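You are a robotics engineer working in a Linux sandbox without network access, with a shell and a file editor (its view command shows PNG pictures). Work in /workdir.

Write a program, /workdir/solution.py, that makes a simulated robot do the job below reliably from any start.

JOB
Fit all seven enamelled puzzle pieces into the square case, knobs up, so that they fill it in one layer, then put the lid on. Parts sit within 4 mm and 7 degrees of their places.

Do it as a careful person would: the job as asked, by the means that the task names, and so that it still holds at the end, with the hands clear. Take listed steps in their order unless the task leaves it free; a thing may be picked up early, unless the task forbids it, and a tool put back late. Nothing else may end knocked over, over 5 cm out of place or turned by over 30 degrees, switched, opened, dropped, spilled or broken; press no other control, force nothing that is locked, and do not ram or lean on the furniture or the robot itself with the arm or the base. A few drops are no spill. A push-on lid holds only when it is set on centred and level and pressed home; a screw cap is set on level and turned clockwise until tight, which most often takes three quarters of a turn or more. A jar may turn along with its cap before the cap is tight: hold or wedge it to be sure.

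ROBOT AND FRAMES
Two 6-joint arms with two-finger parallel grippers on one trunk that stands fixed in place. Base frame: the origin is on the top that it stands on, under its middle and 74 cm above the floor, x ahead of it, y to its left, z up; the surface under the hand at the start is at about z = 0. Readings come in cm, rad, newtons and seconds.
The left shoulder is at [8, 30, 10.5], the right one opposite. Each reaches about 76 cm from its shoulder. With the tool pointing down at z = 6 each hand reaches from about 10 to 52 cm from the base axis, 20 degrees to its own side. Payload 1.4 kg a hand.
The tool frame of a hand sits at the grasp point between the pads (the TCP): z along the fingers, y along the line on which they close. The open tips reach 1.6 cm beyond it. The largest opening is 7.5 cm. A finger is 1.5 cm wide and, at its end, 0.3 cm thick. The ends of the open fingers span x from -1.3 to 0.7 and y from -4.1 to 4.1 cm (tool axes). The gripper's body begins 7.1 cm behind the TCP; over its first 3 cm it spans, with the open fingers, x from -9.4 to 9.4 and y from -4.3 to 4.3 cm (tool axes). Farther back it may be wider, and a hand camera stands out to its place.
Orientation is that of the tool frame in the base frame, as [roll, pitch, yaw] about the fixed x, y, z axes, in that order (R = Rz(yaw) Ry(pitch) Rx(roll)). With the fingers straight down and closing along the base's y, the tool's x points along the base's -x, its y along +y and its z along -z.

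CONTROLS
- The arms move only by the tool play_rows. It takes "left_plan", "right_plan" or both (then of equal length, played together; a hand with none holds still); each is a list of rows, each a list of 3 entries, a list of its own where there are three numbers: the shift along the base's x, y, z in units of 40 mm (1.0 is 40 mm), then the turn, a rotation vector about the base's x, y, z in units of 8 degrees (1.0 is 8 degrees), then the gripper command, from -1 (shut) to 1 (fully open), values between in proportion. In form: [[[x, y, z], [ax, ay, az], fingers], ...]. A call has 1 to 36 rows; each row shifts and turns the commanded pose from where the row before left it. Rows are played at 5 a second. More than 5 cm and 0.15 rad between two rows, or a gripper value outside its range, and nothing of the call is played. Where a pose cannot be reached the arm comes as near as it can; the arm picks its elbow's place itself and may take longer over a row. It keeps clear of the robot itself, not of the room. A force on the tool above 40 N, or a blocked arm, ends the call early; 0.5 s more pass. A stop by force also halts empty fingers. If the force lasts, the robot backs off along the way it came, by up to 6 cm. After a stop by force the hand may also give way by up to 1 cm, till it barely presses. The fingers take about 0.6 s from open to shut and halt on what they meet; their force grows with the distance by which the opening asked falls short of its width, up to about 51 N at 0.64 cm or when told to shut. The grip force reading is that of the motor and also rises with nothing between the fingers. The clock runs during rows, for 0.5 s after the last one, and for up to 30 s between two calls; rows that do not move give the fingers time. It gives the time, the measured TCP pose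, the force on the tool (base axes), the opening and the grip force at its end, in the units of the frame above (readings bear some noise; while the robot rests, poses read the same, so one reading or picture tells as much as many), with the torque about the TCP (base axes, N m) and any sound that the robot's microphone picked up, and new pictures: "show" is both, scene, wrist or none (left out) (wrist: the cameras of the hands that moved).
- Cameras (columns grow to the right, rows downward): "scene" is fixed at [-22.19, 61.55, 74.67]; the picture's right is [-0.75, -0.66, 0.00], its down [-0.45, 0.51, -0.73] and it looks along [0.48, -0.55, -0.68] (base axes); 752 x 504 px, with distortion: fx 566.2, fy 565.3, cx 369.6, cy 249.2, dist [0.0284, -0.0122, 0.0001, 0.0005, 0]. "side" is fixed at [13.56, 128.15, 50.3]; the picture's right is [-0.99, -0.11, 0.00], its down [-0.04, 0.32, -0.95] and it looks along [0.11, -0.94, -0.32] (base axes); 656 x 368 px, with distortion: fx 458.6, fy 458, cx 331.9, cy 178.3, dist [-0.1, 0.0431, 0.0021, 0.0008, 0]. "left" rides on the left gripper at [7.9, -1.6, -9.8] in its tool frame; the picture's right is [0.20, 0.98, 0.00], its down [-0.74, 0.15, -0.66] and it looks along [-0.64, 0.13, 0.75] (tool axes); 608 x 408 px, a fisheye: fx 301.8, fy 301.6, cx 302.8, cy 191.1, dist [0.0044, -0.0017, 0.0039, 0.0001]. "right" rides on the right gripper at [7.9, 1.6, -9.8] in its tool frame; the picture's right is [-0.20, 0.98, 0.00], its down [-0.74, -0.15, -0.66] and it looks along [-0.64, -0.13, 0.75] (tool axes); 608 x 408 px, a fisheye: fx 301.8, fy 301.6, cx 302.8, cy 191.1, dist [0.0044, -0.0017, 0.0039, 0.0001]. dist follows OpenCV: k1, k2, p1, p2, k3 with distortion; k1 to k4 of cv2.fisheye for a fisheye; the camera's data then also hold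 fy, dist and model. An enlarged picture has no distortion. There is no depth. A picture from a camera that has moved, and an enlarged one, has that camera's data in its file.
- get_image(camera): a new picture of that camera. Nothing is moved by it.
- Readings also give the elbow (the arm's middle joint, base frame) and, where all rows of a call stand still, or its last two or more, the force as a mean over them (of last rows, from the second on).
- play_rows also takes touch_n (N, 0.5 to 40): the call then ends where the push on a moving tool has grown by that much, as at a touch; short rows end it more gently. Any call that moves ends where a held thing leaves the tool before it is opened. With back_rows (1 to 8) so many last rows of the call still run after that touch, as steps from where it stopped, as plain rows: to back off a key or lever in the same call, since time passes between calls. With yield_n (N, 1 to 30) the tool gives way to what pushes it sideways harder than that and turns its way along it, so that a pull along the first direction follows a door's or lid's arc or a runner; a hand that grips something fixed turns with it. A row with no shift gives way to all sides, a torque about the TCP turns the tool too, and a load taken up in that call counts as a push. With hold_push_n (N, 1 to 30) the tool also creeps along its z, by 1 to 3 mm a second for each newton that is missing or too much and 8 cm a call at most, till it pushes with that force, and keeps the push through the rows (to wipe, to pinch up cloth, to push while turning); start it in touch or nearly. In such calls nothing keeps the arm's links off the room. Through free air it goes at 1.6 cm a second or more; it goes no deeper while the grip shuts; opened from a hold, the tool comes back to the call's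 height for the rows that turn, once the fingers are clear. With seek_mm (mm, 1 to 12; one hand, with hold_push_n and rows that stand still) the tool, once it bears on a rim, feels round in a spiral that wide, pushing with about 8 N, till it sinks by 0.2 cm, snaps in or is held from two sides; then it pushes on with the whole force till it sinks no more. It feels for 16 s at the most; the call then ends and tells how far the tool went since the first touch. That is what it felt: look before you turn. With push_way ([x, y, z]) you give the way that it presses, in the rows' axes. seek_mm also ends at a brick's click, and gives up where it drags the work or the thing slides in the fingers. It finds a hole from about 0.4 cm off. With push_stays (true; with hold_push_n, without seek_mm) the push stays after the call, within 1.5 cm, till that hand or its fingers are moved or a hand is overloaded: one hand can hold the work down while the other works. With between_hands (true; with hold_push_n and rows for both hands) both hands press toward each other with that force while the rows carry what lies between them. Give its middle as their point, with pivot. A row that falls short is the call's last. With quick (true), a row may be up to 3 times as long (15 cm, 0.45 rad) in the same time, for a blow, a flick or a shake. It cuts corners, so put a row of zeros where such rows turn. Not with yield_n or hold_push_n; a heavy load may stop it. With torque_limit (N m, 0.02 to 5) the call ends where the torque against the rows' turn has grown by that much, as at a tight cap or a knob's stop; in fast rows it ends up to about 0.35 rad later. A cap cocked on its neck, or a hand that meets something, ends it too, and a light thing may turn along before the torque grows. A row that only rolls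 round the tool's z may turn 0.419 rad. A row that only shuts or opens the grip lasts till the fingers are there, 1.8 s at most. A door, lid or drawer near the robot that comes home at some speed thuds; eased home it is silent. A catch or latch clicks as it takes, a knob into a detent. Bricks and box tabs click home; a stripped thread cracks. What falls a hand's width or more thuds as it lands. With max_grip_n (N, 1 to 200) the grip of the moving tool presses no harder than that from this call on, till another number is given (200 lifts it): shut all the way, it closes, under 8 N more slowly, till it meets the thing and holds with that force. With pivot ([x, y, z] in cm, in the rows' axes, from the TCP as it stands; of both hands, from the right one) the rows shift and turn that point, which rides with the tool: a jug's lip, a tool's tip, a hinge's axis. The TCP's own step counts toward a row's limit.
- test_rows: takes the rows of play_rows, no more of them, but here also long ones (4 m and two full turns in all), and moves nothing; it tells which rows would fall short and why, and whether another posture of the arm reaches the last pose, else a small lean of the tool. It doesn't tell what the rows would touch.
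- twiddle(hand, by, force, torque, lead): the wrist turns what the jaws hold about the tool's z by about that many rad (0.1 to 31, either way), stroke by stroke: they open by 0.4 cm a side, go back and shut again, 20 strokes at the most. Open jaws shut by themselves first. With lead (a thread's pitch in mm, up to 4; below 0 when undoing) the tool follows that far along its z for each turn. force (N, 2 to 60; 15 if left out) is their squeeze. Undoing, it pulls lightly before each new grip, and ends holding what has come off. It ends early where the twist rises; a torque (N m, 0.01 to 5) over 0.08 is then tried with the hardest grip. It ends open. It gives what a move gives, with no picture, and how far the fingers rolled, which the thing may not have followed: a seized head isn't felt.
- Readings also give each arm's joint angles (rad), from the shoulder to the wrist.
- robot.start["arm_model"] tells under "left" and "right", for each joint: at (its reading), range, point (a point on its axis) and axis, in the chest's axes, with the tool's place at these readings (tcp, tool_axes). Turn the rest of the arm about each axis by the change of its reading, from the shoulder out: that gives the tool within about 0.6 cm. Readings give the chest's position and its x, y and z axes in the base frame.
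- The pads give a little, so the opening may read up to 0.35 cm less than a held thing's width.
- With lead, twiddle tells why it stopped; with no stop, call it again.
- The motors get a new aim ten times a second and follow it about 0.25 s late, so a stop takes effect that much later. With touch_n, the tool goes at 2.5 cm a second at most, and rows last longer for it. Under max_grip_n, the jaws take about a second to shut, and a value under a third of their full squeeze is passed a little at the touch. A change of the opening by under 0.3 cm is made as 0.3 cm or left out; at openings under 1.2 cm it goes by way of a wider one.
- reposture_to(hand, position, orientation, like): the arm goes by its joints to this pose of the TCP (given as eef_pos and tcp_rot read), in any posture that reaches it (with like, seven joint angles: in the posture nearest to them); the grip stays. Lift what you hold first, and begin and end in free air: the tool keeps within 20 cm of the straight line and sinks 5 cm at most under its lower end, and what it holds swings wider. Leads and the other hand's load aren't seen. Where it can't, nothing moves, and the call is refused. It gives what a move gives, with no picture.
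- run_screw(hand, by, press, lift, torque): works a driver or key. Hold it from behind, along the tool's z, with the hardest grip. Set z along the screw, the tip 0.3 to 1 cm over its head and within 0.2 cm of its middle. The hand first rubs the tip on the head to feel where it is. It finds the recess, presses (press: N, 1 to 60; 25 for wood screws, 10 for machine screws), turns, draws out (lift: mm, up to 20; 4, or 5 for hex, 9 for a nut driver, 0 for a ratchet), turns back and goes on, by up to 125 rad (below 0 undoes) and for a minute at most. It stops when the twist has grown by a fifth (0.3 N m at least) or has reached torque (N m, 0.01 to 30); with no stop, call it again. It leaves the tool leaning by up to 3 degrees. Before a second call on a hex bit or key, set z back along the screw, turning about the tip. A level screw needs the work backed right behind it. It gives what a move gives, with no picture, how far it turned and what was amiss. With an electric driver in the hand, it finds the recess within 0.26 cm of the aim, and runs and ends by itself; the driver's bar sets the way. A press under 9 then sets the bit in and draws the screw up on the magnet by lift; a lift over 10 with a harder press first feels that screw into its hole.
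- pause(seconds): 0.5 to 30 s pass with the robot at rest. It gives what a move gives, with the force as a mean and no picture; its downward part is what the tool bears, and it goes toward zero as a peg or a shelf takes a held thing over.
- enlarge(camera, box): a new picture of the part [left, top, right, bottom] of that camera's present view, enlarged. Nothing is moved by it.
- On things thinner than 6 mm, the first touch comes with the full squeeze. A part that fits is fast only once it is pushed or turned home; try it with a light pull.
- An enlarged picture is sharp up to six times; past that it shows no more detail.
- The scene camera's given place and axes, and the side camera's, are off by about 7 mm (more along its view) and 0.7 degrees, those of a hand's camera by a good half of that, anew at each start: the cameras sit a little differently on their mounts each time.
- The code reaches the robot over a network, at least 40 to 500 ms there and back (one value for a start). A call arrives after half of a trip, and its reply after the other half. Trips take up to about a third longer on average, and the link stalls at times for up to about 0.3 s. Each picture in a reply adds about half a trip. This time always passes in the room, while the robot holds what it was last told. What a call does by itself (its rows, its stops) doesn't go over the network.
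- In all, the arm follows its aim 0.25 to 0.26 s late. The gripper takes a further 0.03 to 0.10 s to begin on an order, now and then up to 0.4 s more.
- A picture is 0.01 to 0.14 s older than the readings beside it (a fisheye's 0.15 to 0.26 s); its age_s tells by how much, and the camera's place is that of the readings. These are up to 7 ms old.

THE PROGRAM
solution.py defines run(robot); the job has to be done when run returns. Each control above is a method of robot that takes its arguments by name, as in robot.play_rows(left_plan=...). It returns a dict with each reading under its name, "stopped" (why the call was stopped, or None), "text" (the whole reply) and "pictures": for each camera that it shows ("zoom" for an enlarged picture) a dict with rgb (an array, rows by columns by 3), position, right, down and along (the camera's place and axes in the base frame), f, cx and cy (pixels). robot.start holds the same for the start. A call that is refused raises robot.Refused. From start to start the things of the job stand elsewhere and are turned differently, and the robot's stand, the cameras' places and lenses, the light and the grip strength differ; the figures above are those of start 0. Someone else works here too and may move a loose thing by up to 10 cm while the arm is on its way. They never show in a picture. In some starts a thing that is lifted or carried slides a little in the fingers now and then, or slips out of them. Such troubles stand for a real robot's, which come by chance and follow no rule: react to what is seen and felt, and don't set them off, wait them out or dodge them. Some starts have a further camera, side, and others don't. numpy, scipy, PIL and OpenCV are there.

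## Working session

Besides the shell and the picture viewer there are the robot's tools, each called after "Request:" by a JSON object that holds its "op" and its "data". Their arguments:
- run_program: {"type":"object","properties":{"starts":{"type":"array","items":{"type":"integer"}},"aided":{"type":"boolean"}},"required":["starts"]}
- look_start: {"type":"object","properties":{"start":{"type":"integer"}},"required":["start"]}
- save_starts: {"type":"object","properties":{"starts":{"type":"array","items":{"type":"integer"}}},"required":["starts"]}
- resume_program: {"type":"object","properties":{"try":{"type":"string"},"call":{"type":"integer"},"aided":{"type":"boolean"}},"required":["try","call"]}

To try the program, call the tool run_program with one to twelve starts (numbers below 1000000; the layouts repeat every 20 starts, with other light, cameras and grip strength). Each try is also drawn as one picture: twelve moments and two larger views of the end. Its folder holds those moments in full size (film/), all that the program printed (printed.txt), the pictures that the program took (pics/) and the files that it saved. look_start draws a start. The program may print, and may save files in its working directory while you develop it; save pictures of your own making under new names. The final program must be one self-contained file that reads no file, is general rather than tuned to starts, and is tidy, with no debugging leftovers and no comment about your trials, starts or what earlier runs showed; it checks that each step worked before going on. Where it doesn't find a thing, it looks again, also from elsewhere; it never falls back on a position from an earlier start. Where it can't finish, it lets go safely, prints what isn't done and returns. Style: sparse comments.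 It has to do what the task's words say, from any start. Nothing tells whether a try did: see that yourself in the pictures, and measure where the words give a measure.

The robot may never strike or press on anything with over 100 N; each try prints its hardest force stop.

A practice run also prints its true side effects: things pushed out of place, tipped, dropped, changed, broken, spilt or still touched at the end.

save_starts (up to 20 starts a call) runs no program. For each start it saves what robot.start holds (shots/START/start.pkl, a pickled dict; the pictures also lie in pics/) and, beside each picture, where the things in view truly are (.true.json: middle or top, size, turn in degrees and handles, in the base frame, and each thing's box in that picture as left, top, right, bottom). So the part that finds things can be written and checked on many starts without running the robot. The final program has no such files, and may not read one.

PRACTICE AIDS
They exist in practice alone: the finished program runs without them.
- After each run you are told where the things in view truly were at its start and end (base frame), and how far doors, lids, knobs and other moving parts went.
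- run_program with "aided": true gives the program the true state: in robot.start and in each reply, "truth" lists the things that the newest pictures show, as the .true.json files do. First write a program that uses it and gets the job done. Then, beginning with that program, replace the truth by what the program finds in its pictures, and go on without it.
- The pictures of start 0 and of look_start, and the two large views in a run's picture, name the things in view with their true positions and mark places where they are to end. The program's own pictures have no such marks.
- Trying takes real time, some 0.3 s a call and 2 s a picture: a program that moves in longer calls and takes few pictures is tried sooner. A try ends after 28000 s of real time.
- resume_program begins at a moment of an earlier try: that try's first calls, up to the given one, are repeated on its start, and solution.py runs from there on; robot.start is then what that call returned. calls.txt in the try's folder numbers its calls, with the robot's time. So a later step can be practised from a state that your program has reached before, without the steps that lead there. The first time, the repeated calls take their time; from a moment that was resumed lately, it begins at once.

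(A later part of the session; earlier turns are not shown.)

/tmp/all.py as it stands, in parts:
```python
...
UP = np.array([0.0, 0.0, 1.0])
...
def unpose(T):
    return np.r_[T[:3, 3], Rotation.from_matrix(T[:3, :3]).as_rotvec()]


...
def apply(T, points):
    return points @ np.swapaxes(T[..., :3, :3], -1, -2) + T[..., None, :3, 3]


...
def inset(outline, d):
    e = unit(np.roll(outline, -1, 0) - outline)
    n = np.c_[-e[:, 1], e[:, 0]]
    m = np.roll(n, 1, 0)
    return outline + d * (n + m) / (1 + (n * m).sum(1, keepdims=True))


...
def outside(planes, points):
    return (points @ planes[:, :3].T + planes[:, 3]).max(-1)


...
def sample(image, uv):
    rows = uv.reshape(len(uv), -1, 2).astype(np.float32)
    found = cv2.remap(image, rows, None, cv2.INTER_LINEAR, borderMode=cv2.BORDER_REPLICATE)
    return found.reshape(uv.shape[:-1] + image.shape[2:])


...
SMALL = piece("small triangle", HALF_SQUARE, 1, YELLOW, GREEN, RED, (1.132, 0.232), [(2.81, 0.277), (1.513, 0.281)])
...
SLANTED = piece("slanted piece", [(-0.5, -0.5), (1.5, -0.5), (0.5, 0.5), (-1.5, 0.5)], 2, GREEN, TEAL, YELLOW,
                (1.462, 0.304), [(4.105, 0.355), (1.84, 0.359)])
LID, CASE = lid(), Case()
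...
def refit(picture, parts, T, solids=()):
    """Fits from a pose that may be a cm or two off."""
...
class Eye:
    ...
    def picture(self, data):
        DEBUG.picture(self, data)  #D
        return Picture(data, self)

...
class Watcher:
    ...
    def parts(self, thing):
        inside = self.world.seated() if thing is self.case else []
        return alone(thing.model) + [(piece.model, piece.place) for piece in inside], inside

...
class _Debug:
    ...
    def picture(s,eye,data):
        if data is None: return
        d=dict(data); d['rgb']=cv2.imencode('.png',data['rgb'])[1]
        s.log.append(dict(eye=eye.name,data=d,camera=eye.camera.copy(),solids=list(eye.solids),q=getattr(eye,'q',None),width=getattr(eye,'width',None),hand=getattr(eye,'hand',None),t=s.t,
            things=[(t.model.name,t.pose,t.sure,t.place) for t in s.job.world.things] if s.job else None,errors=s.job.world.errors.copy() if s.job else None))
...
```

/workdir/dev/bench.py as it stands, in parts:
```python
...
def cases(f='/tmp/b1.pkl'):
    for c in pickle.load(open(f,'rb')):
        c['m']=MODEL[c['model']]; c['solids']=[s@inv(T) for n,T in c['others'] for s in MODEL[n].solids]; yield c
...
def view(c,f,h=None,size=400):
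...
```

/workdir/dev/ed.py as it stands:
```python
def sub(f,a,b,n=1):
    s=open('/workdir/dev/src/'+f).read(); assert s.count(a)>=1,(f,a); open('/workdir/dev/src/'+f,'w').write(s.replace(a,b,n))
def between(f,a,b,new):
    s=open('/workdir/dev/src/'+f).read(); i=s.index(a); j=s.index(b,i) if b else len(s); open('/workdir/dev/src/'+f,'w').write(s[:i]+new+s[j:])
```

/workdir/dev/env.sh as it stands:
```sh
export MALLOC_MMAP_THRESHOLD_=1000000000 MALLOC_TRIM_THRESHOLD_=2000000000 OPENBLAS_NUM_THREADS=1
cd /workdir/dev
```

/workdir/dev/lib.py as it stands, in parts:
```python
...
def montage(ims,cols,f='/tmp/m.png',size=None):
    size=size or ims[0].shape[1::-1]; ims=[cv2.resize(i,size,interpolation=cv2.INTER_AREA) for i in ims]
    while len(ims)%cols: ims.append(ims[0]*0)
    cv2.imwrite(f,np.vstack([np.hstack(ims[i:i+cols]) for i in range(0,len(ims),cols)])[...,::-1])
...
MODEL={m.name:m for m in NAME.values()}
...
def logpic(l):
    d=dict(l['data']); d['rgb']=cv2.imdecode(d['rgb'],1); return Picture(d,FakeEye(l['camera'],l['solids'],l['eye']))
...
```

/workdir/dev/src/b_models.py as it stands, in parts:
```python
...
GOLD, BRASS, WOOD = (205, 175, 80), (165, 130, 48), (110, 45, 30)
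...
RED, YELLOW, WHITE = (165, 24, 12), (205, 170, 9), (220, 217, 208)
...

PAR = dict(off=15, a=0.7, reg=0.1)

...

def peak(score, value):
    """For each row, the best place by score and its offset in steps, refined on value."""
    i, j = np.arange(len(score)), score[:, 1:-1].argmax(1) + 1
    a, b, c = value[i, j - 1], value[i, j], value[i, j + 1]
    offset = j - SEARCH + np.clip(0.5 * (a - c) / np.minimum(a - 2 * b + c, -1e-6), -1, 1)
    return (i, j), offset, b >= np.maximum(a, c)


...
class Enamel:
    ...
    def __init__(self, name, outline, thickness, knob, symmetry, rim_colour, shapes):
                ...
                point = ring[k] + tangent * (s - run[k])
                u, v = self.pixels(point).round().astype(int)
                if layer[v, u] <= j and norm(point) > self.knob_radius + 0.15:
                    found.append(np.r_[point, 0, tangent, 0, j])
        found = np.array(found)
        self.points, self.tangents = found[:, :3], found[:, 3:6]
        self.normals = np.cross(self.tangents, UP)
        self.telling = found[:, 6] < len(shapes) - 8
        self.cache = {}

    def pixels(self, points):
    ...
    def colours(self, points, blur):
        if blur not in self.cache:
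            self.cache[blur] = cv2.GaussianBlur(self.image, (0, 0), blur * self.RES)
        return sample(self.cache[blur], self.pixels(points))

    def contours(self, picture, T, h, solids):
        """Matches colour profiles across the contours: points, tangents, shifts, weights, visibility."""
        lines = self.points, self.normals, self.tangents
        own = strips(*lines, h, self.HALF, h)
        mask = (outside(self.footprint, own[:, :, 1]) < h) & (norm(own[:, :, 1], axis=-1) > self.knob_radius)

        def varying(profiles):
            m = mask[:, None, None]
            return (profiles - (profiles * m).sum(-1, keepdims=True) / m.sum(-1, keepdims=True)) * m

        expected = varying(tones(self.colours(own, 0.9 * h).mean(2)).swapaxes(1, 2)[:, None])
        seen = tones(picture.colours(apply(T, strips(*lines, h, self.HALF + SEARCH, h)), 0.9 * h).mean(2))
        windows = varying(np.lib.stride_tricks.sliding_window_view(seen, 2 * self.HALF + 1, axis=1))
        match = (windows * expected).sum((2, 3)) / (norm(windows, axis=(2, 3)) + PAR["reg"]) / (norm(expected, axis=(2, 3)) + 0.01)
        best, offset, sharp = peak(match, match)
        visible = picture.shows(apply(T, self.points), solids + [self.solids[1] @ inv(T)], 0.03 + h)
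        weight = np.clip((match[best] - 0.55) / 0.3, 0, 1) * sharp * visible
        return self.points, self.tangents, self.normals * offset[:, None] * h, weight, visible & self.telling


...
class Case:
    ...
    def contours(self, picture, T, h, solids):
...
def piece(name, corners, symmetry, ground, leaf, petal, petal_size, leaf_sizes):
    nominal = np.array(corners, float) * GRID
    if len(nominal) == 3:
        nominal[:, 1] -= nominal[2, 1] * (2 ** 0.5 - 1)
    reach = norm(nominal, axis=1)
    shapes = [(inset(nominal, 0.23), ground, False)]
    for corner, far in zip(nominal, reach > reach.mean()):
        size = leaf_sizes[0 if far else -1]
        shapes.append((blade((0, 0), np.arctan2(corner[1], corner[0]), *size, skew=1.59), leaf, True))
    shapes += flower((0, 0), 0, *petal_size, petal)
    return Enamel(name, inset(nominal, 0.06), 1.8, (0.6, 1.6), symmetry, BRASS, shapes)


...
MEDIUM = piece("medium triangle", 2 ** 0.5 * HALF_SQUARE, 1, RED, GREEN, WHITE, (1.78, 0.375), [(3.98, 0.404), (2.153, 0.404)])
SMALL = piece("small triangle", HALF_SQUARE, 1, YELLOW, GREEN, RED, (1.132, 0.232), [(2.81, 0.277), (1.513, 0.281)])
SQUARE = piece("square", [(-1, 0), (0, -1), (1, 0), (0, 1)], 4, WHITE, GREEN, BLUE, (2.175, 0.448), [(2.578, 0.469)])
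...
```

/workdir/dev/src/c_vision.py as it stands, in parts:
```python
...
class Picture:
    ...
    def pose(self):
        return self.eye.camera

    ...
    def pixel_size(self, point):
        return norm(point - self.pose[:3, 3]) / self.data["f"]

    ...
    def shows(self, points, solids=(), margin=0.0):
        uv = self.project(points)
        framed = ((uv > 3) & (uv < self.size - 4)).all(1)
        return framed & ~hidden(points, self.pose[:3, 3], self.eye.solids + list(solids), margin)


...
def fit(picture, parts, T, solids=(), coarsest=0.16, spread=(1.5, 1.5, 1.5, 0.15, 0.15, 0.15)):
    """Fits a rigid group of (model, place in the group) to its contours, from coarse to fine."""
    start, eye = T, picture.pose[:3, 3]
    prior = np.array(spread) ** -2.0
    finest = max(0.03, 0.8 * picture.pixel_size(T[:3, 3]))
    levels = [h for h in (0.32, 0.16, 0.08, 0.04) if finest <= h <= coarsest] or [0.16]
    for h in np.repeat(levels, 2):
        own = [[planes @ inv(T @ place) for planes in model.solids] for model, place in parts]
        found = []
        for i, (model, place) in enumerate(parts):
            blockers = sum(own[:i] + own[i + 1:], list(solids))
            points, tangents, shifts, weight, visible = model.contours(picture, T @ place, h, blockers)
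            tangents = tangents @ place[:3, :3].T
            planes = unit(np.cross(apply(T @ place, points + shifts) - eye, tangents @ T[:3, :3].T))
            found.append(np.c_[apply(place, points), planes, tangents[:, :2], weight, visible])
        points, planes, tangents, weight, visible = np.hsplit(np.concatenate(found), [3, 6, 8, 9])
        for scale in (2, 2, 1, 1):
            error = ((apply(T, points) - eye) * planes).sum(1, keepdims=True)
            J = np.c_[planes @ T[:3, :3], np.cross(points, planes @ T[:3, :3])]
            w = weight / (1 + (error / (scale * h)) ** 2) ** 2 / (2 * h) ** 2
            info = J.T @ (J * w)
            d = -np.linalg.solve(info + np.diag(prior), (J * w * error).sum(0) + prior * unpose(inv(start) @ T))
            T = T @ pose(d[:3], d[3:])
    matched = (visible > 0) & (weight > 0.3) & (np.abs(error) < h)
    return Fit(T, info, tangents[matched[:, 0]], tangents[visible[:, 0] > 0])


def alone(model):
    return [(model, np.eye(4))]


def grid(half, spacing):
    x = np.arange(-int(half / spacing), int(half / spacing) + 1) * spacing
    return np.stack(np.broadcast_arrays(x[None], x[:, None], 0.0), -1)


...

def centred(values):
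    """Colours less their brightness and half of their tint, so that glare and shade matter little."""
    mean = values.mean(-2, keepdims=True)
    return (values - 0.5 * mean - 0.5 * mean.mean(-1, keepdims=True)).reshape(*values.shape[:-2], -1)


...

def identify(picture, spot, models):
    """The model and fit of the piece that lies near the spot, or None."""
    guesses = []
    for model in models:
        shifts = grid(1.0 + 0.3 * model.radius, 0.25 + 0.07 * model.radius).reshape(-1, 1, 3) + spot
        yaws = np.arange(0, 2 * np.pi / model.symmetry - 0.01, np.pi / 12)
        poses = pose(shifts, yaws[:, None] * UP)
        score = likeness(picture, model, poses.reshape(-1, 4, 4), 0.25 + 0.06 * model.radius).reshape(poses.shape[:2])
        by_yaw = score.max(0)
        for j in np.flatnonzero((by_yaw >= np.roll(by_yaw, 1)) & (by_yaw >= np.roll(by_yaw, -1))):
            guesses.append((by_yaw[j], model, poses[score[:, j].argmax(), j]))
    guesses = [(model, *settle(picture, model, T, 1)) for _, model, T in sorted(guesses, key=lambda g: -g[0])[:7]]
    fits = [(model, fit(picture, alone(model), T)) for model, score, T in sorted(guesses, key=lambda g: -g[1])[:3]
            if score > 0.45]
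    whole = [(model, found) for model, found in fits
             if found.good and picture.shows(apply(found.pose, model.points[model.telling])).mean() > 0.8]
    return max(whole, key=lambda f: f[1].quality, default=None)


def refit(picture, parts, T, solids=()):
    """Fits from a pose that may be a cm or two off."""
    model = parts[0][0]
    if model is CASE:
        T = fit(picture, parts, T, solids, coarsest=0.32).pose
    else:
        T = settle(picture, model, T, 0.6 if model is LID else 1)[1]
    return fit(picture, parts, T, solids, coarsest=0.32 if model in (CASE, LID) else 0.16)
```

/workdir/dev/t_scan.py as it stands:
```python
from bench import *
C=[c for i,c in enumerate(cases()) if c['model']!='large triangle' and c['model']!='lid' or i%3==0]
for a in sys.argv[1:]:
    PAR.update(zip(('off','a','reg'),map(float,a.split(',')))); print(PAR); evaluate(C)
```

View /tmp/m.png

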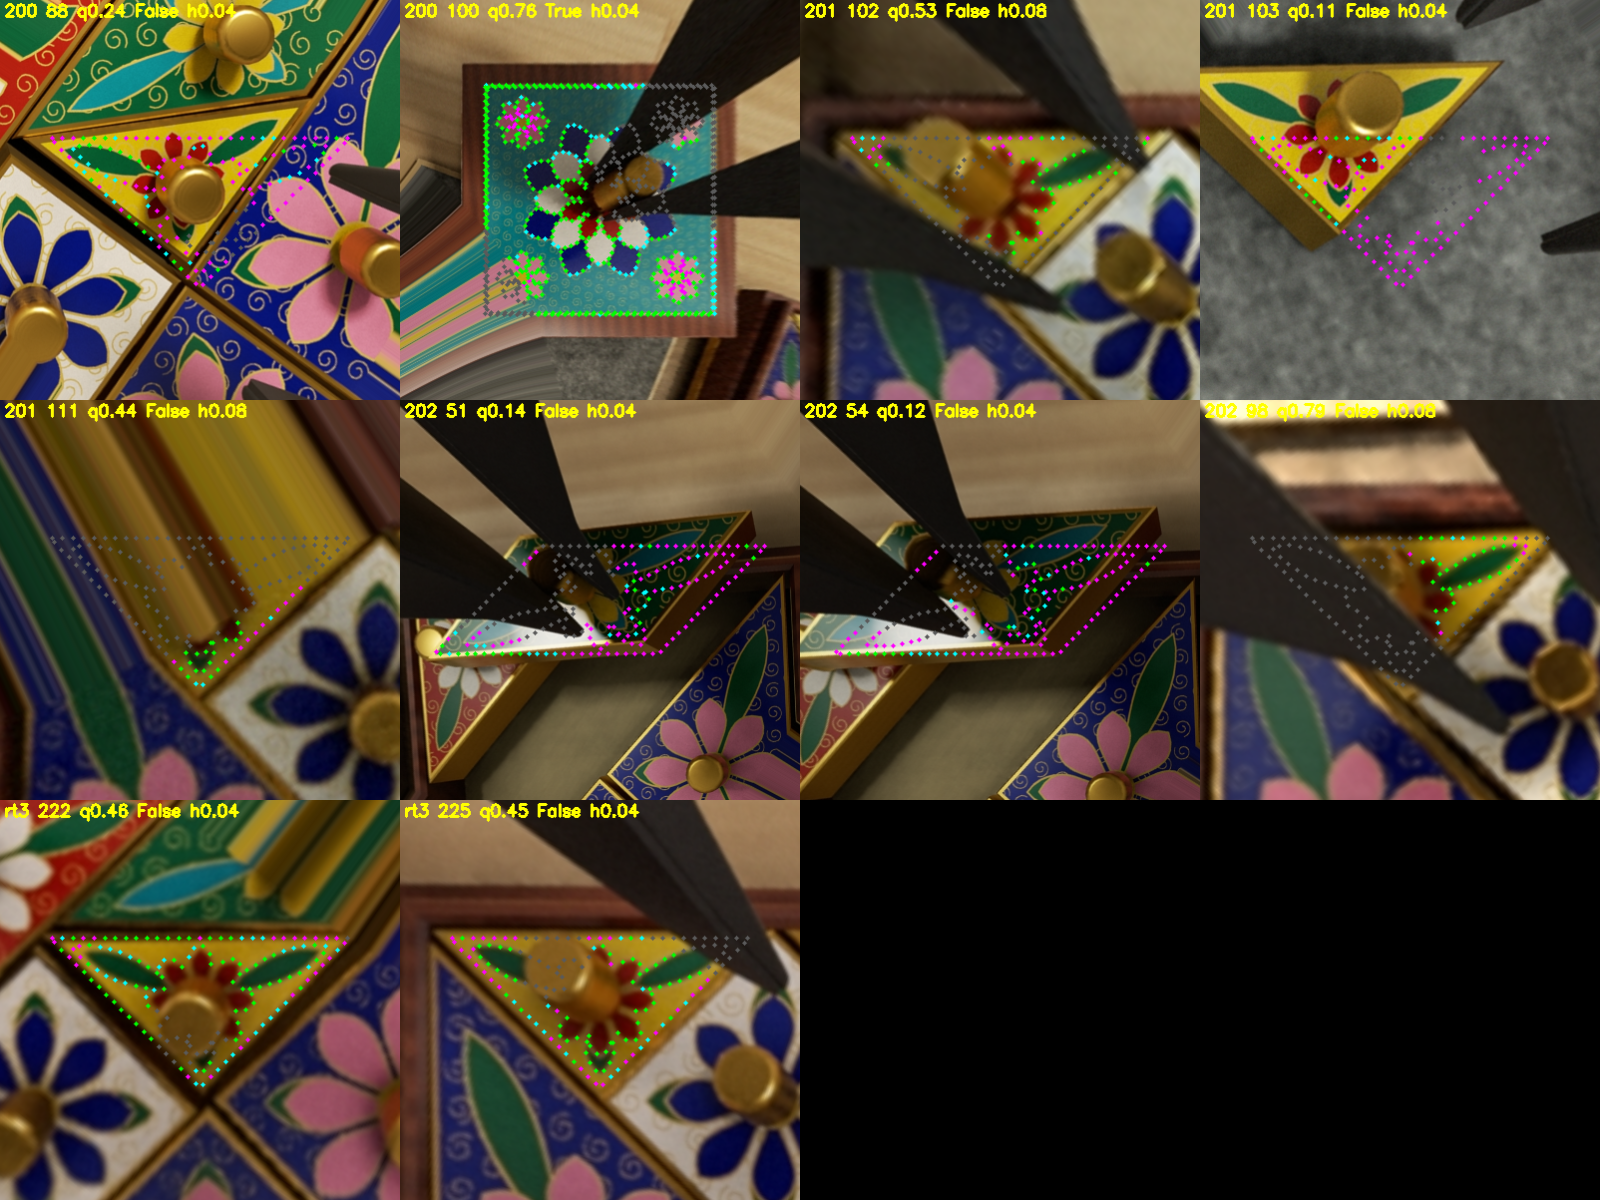

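```bash
cd /workdir/dev; . ./env.sh; python - <<'E'
from ed import *
between('b_models.py','PAR = dict','def peak(score','''PAR = dict(off=15, a=0.7, reg=0.1, b=0.3, px=0.8)


def tones(rgb, dull):
    """Log colours less a share of their brightness, so that shade matters little."""
    log = np.log(rgb + PAR["off"])
    return log - dull * log.mean(-1, keepdims=True)


''')
sub('b_models.py','tones(self.colours(own, 0.9 * h).mean(2))','tones(self.colours(own, 0.9 * h).mean(2), dull)')
sub('b_models.py','0.9 * h).mean(2))\n        windows','0.9 * h).mean(2), dull)\n        windows')
sub('b_models.py','''        def varying(''','''        dull = np.where(self.metal, PAR["a"], PAR["b"])[:, None, None]

        def varying(''')
sub('b_models.py','''        self.cache = {}
''','''        self.metal = (found[:, 6] == 0) & (rim_colour == BRASS)
        self.cache = {}
''')
sub('c_vision.py','finest = max(0.03, 0.8 *','finest = max(0.03, PAR["px"] *')
sub('c_vision.py','(np.abs(error) < h)','(np.abs(error) < h + 0.015)')
E
sed -i "s/('off','a','reg')/('off','a','reg','b','px')/" t_scan.py
(python t_scan.py 15,.9,.06,0,.8 > /tmp/o1 &  python t_scan.py 35,.9,.04,0.2,1.1 > /tmp/o2; wait); cat /tmp/o1 /tmp/o2
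```

```text
{'off': 15.0, 'a': 0.9, 'reg': 0.06, 'b': 0.0, 'px': 0.8}
hold    large triangle   n 13 good 1.00 q 0.96 dz -0.00 shift [0.   0.03] tilt [0.29 0.6 ]
hold    lid              n 11 good 1.00 q 0.95 dz -0.00 shift [0.02 0.1 ] tilt [1.11 1.8 ]
hold    medium triangle  n 25 good 1.00 q 0.88 dz -0.00 shift [0.02 0.08] tilt [0.16 0.75]
hold    slanted piece    n 21 good 1.00 q 0.92 dz  0.00 shift [0.05 0.1 ] tilt [0.61 1.88]
hold    small triangle   n 87 good 0.99 q 0.90 dz -0.00 shift [0.03 0.12] tilt [0.36 1.54]
hold    square           n 49 good 1.00 q 0.90 dz  0.01 shift [0.03 0.09] tilt [0.42 1.65]
loose   large triangle   n 11 good 0.82 q 0.96 dz  0.03 shift [0.12 0.93] tilt [0.78 1.2 ]
loose   medium triangle  n 12 good 1.00 q 0.85 dz  0.12 shift [0.22 0.58] tilt [0.4  0.78]
loose   slanted piece    n 11 good 0.82 q 0.90 dz  0.01 shift [0.16 0.34] tilt [1.55 2.65]
loose   small triangle   n 30 good 0.83 q 0.85 dz  0.38 shift [0.48 1.07] tilt [1.25 3.7 ]
loose   square           n 14 good 1.00 q 0.97 dz -0.02 shift [0.25 0.59] tilt [0.81 2.44]
seated  large triangle   n 36 good 0.97 q 0.98 dz  0.07 shift [0.09 0.18] tilt [0.72 1.68]
seated  medium triangle  n 47 good 0.89 q 0.85 dz -0.12 shift [0.19 0.41] tilt [0.57 1.6 ]
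seated  slanted piece    n 42 good 0.90 q 0.90 dz -0.00 shift [0.17 0.41] tilt [1.4  1.82]
seated  small triangle   n 66 good 0.65 q 0.57 dz  0.25 shift [0.3  0.71] tilt [1.02 2.17]
seated  square           n 28 good 1.00 q 1.00 dz  0.17 shift [0.21 0.34] tilt [0.73 2.01]
{'off': 35.0, 'a': 0.9, 'reg': 0.04, 'b': 0.2, 'px': 1.1}
hold    large triangle   n 13 good 1.00 q 0.98 dz -0.00 shift [0.01 0.03] tilt [0.26 0.56]
hold    lid              n 11 good 1.00 q 0.98 dz -0.00 shift [0.02 0.1 ] tilt [1.1  1.76]
hold    medium triangle  n 25 good 1.00 q 0.91 dz -0.00 shift [0.01 0.07] tilt [0.14 0.64]
hold    slanted piece    n 21 good 1.00 q 0.94 dz -0.01 shift [0.04 0.09] tilt [0.65 1.27]
hold    small triangle   n 87 good 1.00 q 0.91 dz -0.00 shift [0.03 0.13] tilt [0.3  1.43]
hold    square           n 49 good 1.00 q 0.95 dz  0.00 shift [0.03 0.08] tilt [0.51 1.65]
loose   large triangle   n 11 good 0.82 q 0.97 dz  0.02 shift [0.12 0.93] tilt [0.69 1.2 ]
loose   medium triangle  n 12 good 1.00 q 0.90 dz  0.10 shift [0.21 0.56] tilt [0.39 0.75]
loose   slanted piece    n 11 good 0.82 q 0.94 dz  0.01 shift [0.16 0.34] tilt [1.57 2.7 ]
loose   small triangle   n 30 good 0.83 q 0.90 dz  0.28 shift [0.41 1.02] tilt [1.18 3.64]
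loose   square           n 14 good 1.00 q 0.98 dz -0.03 shift [0.25 0.64] tilt [0.82 2.27]
seated  large triangle   n 36 good 0.94 q 0.99 dz  0.05 shift [0.11 0.22] tilt [0.84 1.63]
seated  medium triangle  n 47 good 0.89 q 0.94 dz -0.13 shift [0.15 0.39] tilt [0.62 1.29]
seated  slanted piece    n 42 good 0.90 q 0.95 dz  0.03 shift [0.14 0.27] tilt [1.2  2.43]
seated  small triangle   n 66 good 0.91 q 0.76 dz  0.26 shift [0.3  0.48] tilt [0.55 1.49]
seated  square           n 28 good 1.00 q 1.00 dz  0.11 shift [0.14 0.25] tilt [0.69 2.21]
```

```bash
cd /workdir/dev; . ./env.sh; python - <<'E'
from ed import *
between('b_models.py','PAR = dict','def tones','')
sub('b_models.py','PAR["off"]','35'); sub('b_models.py','PAR["reg"]','0.04')
sub('b_models.py','''        dull = np.where(self.metal, PAR["a"], PAR["b"])[:, None, None]

''','')
sub('b_models.py','''        self.metal = (found[:, 6] == 0) & (rim_colour == BRASS)
''','''        # Brass mirrors its surroundings, so only the tint tells it from the enamel.
        self.dull = np.where((found[:, 6] == 0) & (rim_colour == BRASS), 0.9, 0.2)[:, None, None]
''')
sub('b_models.py','mean(2), dull)','mean(2), self.dull)',2)
sub('c_vision.py','PAR["px"]','1.1')
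E
cat > t_pat2.py <<'E'
from bench import *
from scipy.optimize import least_squares
np.set_printoptions(precision=3); obs=collections.defaultdict(list)
for c in cases():
    if c['model']=='lid' or c['kind']=='seated' and c['run']=='021_start201' and c['i']>126: continue
    p=logpic(c['l']); m=c['m']; lev=c['kind']=='seated'
    f=fit(p,alone(m),c['T'],c['solids'],**(dict(spread=(1,1,.002,.0005,.0005,.1)) if lev else {}))
    if f.quality<.6 or not f.good: continue
    h=.04 if 1.1*p.pixel_size(f.pose[:3,3])<=.04 else .08
    pts,tan,sh,w,vis=m.contours(p,f.pose,h,c['solids']); ok=w>.5
    k=m.name,lev,h
    if len(obs[k])<20: obs[k].append((np.flatnonzero(ok),(sh*m.normals).sum(1)[ok]))
for (name,lev,h),o in sorted(obs.items()):
    if len(o)<4: continue
    m=MODEL[name]; rim=m.dull.ravel()>.5; rows=[]
    for J,S in o:
        P=m.points[J]; N=m.normals[J]; x,y=P[:,0],P[:,1]; rad=(P*N).sum(1)
        A=np.c_[rim[J],~rim[J],rad*~rim[J]*lev,N[:,:2],x*N[:,1]-y*N[:,0]]
        if not lev: A=np.c_[A,x*N[:,0],y*N[:,1],x*N[:,1]+y*N[:,0],x*rad,y*rad]
        rows.append(least_squares(lambda v:np.r_[A@v-S,1e-3*v],np.zeros(A.shape[1]),loss='soft_l1',f_scale=.01).x[:3])
    print(name,'level' if lev else 'free ',h,len(o),'rim off, inner off, inner scale',np.median(rows,0),np.std(rows,0))
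E
python t_pat2.py
```

```text
large triangle free  0.04 20 rim off, inner off, inner scale [ 0.008 -0.003 -0.   ] [0.006 0.001 0.   ]
large triangle level 0.08 20 rim off, inner off, inner scale [ 0.015 -0.001  0.002] [0.019 0.001 0.005]
medium triangle free  0.04 20 rim off, inner off, inner scale [ 0.009 -0.001  0.   ] [0.009 0.001 0.   ]
medium triangle level 0.08 20 rim off, inner off, inner scale [-0.012 -0.    -0.006] [0.028 0.009 0.022]
slanted piece free  0.04 20 rim off, inner off, inner scale [ 0.005 -0.    -0.   ] [0.015 0.002 0.   ]
slanted piece level 0.08 20 rim off, inner off, inner scale [ 0.009  0.007 -0.008] [0.014 0.005 0.012]
small triangle free  0.04 20 rim off, inner off, inner scale [ 0.032  0.009 -0.   ] [0.013 0.003 0.   ]
small triangle level 0.08 20 rim off, inner off, inner scale [ 0.021  0.012 -0.012] [0.016 0.003 0.01 ]
square free  0.04 20 rim off, inner off, inner scale [-0.023  0.002  0.   ] [0.009 0.001 0.   ]
square level 0.08 20 rim off, inner off, inner scale [0.018 0.    0.005] [0.02  0.001 0.006]
```

```bash
cd /workdir/dev; . ./env.sh; python - <<'E'
from ed import *
sub('b_models.py','inset(nominal, 0.23)','inset(nominal, 0.2 if ground == YELLOW else 0.228)')
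sub('b_models.py','(1.132, 0.232), [(2.81, 0.277), (1.513, 0.281)]','(1.135, 0.24), [(2.805, 0.286), (1.513, 0.29)]')
E
cat > t_refit.py <<'E'
from bench import *
import lib
C=[]; rng=np.random.default_rng(1)
for j,c in enumerate(cases()):
    if c['kind']=='seated' or (c['kind']=='hold' and j%4 and c['model']!='slanted piece'): continue
    p=logpic(c['l']); f=fit(p,alone(c['m']),c['T'],c['solids'])
    if not f.good: f=refit(p,alone(c['m']),c['T'],c['solids'])
    if not f.good: print('no reference',c['run'],c['i'],c['model'],round(f.quality,2)); continue
    C.append((c,f.pose))
R=collections.defaultdict(list); t0=time.time()
for c,T in C:
    p=logpic(c['l']); S=T@pose(rng.uniform(-1,1,3)*[1.3,1.3,.8],rng.uniform(-1,1,3)*[.15,.15,.2])
    f=refit(p,alone(c['m']),S,c['solids']); d=unpose(inv(T)@f.pose)
    R[c['kind'],c['model']].append((f.good and norm(d[:3])<.25 and norm(d[3:])<.06, f.good and not (norm(d[:3])<.25 and norm(d[3:])<.06)))
for k in sorted(R): print(k,len(R[k]),np.mean(R[k],0))
print((time.time()-t0)/len(C))
E
python t_refit.py; cat t_det.py
```

```text
no reference 014_start3 41 large triangle 0.08
no reference 014_start3 94 small triangle 0.19
('hold', 'large triangle') 10 [0.3 0.2]
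('hold', 'lid') 9 [1. 0.]
('hold', 'medium triangle') 8 [0.12 0.12]
('hold', 'slanted piece') 21 [0.19 0.29]
('hold', 'small triangle') 21 [0.14 0.57]
('hold', 'square') 14 [0.79 0.  ]
('loose', 'large triangle') 24 [0.75 0.  ]
('loose', 'medium triangle') 12 [0.92 0.  ]
('loose', 'slanted piece') 11 [1. 0.]
('loose', 'small triangle') 29 [0.62 0.31]
('loose', 'square') 14 [0.79 0.  ]
0.143433145015915
from lib import *
P=[LARGE,MEDIUM,SMALL,SQUARE,SLANTED]; I=np.eye(4); ims=[]
for run in sys.argv[2:]:
    L=pickle.load(open(f'../runs/009_start{run}/log.pkl','rb')); tot={}
    for i,l in enumerate(L):
        if i in(5,11): continue
        pic=Picture(l['pic'],campose(l['pic']),hand_solids(tcp(l['read'],l['side']),1.5) if 'read' in l else [])
        t0=time.time(); O=Overview(pic); S=[]; found=[]; fails=[]
        for T in O.frames(S):
            r=identify_frame(pic,T,[[(LID,I)],[(CASE,I)]])
            if r: found.append(r); S+=[solid(apply(r[1].pose,r[0].corners))]
            else: fails.append(T[:3,3])
        for spot in O.blobs(S):
            if any(outside(s,spot*[1,1,0]+[0,0,f.pose[2,3]-.5])<1 for s,(m,f) in zip(S,found)): continue
            r=identify(pic,spot,P)
            if r: found.append(r); S+=[solid(apply(r[1].pose,r[0].corners))]
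            else: fails.append(spot)
        TT=[(NAME[t['name']],truth_pose(t)) for t in l['truth'] if t['name'] in NAME]
        txt=''
        for m,f in found:
            e=min([(norm(T[:2,3]-f.pose[:2,3]),abs((np.degrees(yaw_of(f.pose)-yaw_of(T))+180/m.symmetry)%(360/m.symmetry)-180/m.symmetry),*T[:2,3].round()) for mm,T in TT if mm is m] or [(99,99,0,0)])
            if e[0]>7 or e[1]>12: txt+=' BAD%d:%s q%.2f e%.0f y%.0f'%(i,m.name[:3],f.quality,e[0],e[1])
            else: tot.setdefault((m.name[:3],int(e[2]),int(e[3])),[]).append(f.quality)
        if txt: print(run,txt)
        im=draw(pic,[(m,f.pose,(0,255,0)) for m,f in found])
        for s in fails: cv2.circle(im,tuple(pic.project(s).round().astype(int)),8,(255,0,255),2)
        ims.append(im); tot.setdefault('t',[]).append(time.time()-t0)
    print(run,'t%.1f'%np.mean(tot.pop('t')),len(tot),' '.join('%s:%s'%(k[0],','.join('%d'%(100*q) for q in v)) for k,v in sorted(tot.items())))
pickle.dump(ims,open(f'/tmp/ims{sys.argv[1]}.pkl','wb'))
```

```bash
cd /workdir/dev; . ./env.sh; cp src/c_vision.py /tmp/c_old.py; python - <<'E'
from ed import *
between('c_vision.py','def centred(values)','def identify','''def relief(rgb, mask, spacing):
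    """Colours relative to those around them, at even contrast; zero outside the mask."""
    mask = np.float32(mask)[..., None]

    def around(values):
        both = cv2.GaussianBlur(np.dstack([values * mask, mask]), (0, 0), PAR["sig"] / spacing)
        return both[..., :-1] / (both[..., -1:] + 1e-3)

    detail = tones(rgb, PAR["dull"])
    detail -= around(detail)
    return detail * mask / np.sqrt(around((detail ** 2).sum(-1, keepdims=True)) + PAR["eps"] ** 2)


class Patch:
    """A part of a picture, laid flat in the plane of the pose T, in which to look for painted tops."""

    SPACING = 0.15

    def __init__(self, picture, T, half, solids=()):
        self.picture, self.pose, self.solids = picture, T, solids
        self.eye = (inv(T) @ picture.pose)[:3, 3]
        points = apply(T, grid(half, self.SPACING))
        shown = picture.shows(points.reshape(-1, 3), solids).reshape(points.shape[:2])
        self.relief = relief(picture.colours(points, PAR["blur"]), shown, self.SPACING)

    def scorer(self, model):
        """A function that tells, for poses in the patch's frame, how well the model matches."""
        points = grid(model.radius, self.SPACING)
        top = (outside(model.footprint, points) < 0) & (norm(points, axis=-1) > model.knob_radius)
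        expected, every = relief(model.colours(points, PAR["blur"]), top, self.SPACING), 1 + int(model.radius / 3.5)
        points, expected = (a[::every, ::every][top[::every, ::every]] for a in (points, expected))

        def score(poses):
            rays = np.float32(apply(poses.reshape(-1, 4, 4), points) - self.eye)
            uv = (self.eye[:2] - rays[..., :2] * self.eye[2] / rays[..., 2:]) / self.SPACING + len(self.relief) // 2
            return (sample(self.relief, uv).reshape(len(uv), -1) @ expected.ravel() / len(points)).reshape(poses.shape[:-2])

        return score

    def guesses(self, model, reach, yaws, count):
        """The best few (score, model, pose), sought on a grid and then improved by trying nearby poses."""
        score, rng = self.scorer(model), np.random.default_rng(0)
        poses = pose(grid(reach, 0.2 + 0.03 * model.radius).reshape(-1, 1, 3), yaws[:, None] * UP)
        scores, found = np.array([score(row) for row in poses.swapaxes(0, 1)]).T, []
        for _ in range(count):
            T = poses.reshape(-1, 4, 4)[scores.argmax()]
            scores[norm(poses - T, axis=(2, 3)) < 0.7] = -1
            for shrink in (1, 1, 1, 0.7, 0.7, 0.5, 0.35, 0.25):
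                d = rng.normal(size=(60, 7)) * np.array([0.12, 0.12, 0, 0.12, 0.12, 0.06, 0.03]) * shrink
                d[0] = 0
                tried = pose(d[:, 6:] * (T[:3, 3] - self.eye)) @ T @ pose(d[:, :3], d[:, 3:6])
                T = tried[score(tried).argmax()]
            found.append((score(T), model, self.pose @ T))
        return found

    def fits(self, guesses, count):
        return [(model, fit(self.picture, alone(model), T, self.solids))
                for _, model, T in sorted(guesses, key=lambda guess: -guess[0])[:count]]


PAR = dict(sig=0.7, dull=0.6, eps=0.1, blur=0.12)


''')
between('c_vision.py','def identify','def refit','''def identify(picture, spot, models):
    """The model and fit of the piece that lies near the spot, or None."""
    patch = Patch(picture, pose(spot), 12)
    guesses = [guess for model in models for guess in
               patch.guesses(model, 1.0 + 0.3 * model.radius, np.arange(0, 2 * np.pi / model.symmetry - 0.01, np.pi / 12), 3)]
    whole = [(model, found) for model, found in patch.fits(guesses, 3)
             if found.good and picture.shows(apply(found.pose, model.points[model.telling])).mean() > 0.8]
    return max(whole, key=lambda f: f[1].quality, default=None)


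''')
between('c_vision.py','def refit',None,'''def refit(picture, parts, T, solids=()):
    """Fits from a pose that may be a cm or two off."""
    model = parts[0][0]
    if model is CASE:
        return fit(picture, parts, fit(picture, parts, T, solids, coarsest=0.32).pose, solids, coarsest=0.32)
    patch = Patch(picture, T, model.radius + 3, solids)
    fits = patch.fits(patch.guesses(model, 2.2, np.arange(-2, 3) * 0.13, 4), 2)
    return max((found for _, found in fits), key=lambda found: (found.good, found.matched))


''')
E
sed -i 's/^R=collections.defaultdict(list); t0=time.time()/for a in sys.argv[1:]: k,v=a.split("="); PAR[k]=float(v)\nR=collections.defaultdict(list); t0=time.time(); rng=np.random.default_rng(1)/' t_refit.py
(python t_refit.py > /tmp/o1 &  python t_refit.py sig=1.2 blur=0.17 > /tmp/o2; wait); cat /tmp/o1 /tmp/o2
```

```text
no reference 014_start3 94 small triangle 0.42
('hold', 'large triangle') 10 [1. 0.]
('hold', 'lid') 9 [1. 0.]
('hold', 'medium triangle') 8 [1. 0.]
('hold', 'slanted piece') 21 [0.9 0.1]
('hold', 'small triangle') 21 [0.52 0.43]
('hold', 'square') 14 [1. 0.]
('loose', 'large triangle') 25 [1. 0.]
('loose', 'medium triangle') 12 [1. 0.]
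('loose', 'slanted piece') 11 [1. 0.]
('loose', 'small triangle') 29 [0.9 0.1]
('loose', 'square') 14 [1. 0.]
0.2543356240480796
no reference 014_start3 94 small triangle 0.42
('hold', 'large triangle') 10 [1. 0.]
('hold', 'lid') 9 [1. 0.]
('hold', 'medium triangle') 8 [1. 0.]
('hold', 'slanted piece') 21 [0.76 0.24]
('hold', 'small triangle') 21 [0.29 0.38]
('hold', 'square') 14 [1. 0.]
('loose', 'large triangle') 25 [1. 0.]
('loose', 'medium triangle') 12 [1. 0.]
('loose', 'slanted piece') 11 [1. 0.]
('loose', 'small triangle') 29 [0.83 0.17]
('loose', 'square') 14 [1. 0.]
0.26281231710280495
```

```bash
cd /workdir/dev; . ./env.sh; cat >> t_refit.py <<'E'
ims=[]; rng=np.random.default_rng(1)
for c,T in C:
    S=T@pose(rng.uniform(-1,1,3)*[1.3,1.3,.8],rng.uniform(-1,1,3)*[.15,.15,.2])
    if c['m'] not in (SMALL,SLANTED): continue
    p=logpic(c['l']); f=refit(p,alone(c['m']),S,c['solids']); d=unpose(inv(T)@f.pose)
    if not(f.good and norm(d[:3])<.25 and norm(d[3:])<.06):
        r=fit(p,alone(c['m']),T,c['solids']); print(c['run'],c['i'],c['model'],'ref q %.2f %d'%(r.quality,r.matched),'got %.2f %d'%(f.quality,f.matched),d*[1,1,1,57,57,57])
        if len(ims)<12: ims+=[view(c,r),view(c,f)]
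if ims: montage(ims,4)
E
python t_refit.py sig=0.5 blur=0.08
```

```text
no reference 014_start3 94 small triangle 0.42
('hold', 'large triangle') 10 [1. 0.]
('hold', 'lid') 9 [1. 0.]
('hold', 'medium triangle') 8 [1. 0.]
('hold', 'slanted piece') 21 [0.95 0.05]
('hold', 'small triangle') 21 [0.52 0.48]
('hold', 'square') 14 [1. 0.]
('loose', 'large triangle') 25 [1. 0.]
('loose', 'medium triangle') 12 [1. 0.]
('loose', 'slanted piece') 11 [1. 0.]
('loose', 'small triangle') 29 [0.9 0.1]
('loose', 'square') 14 [1. 0.]
0.2613413676448252
021_start200 88 small triangle ref q 0.91 84 got 0.89 101 [ 0.01 -0.05  0.43 16.73 -2.38  0.15]
021_start200 94 small triangle ref q 0.94 68 got 0.96 68 [ 0.09  0.09 -0.18  5.68 -4.24 -1.15]
021_start201 115 small triangle ref q 0.96 105 got 0.95 108 [-0.07  0.1  -0.36  9.83  6.88  0.7 ]
021_start201 131 small triangle ref q 0.97 56 got 0.96 55 [-0.04 -0.14 -0.24 -2.88 -2.1   1.56]
021_start201 140 small triangle ref q 0.96 54 got 0.95 52 [-0.08 -0.37 -0.51 -5.1  -6.26  5.15]
021_start202 56 slanted piece ref q 0.72 74 got 0.68 72 [ 0.2   0.33  0.79  6.41  9.4  -5.49]
021_start202 83 small triangle ref q 0.90 61 got 0.88 59 [ 0.01  0.01  0.07 -1.61 -4.68  1.03]
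021_start202 99 small triangle ref q 0.91 96 got 0.91 101 [ 0.07  0.1  -0.31  5.89 -5.7  -1.11]
021_start202 105 small triangle ref q 0.96 79 got 0.98 79 [ 0.05  0.08 -0.11  4.88 -2.65 -1.02]
014_start3 106 small triangle ref q 0.73 49 got 0.72 47 [ -0.01   0.03   0.23   9.7  -35.18  -3.81]
014_start3 113 small triangle ref q 0.74 49 got 0.66 48 [-0.08 -0.06  0.07 -1.33  5.21 -0.02]
014_start3 121 small triangle ref q 0.74 49 got 0.83 45 [  0.     0.04   0.25   3.51 -27.98  -2.79]
014_start3 129 small triangle ref q 0.74 49 got 0.87 47 [  0.09   0.07   0.12  15.59 -20.95   0.03]
014_start3 137 small triangle ref q 0.74 49 got 0.83 48 [  0.03   0.04   0.2   12.93 -30.54  -2.04]
```

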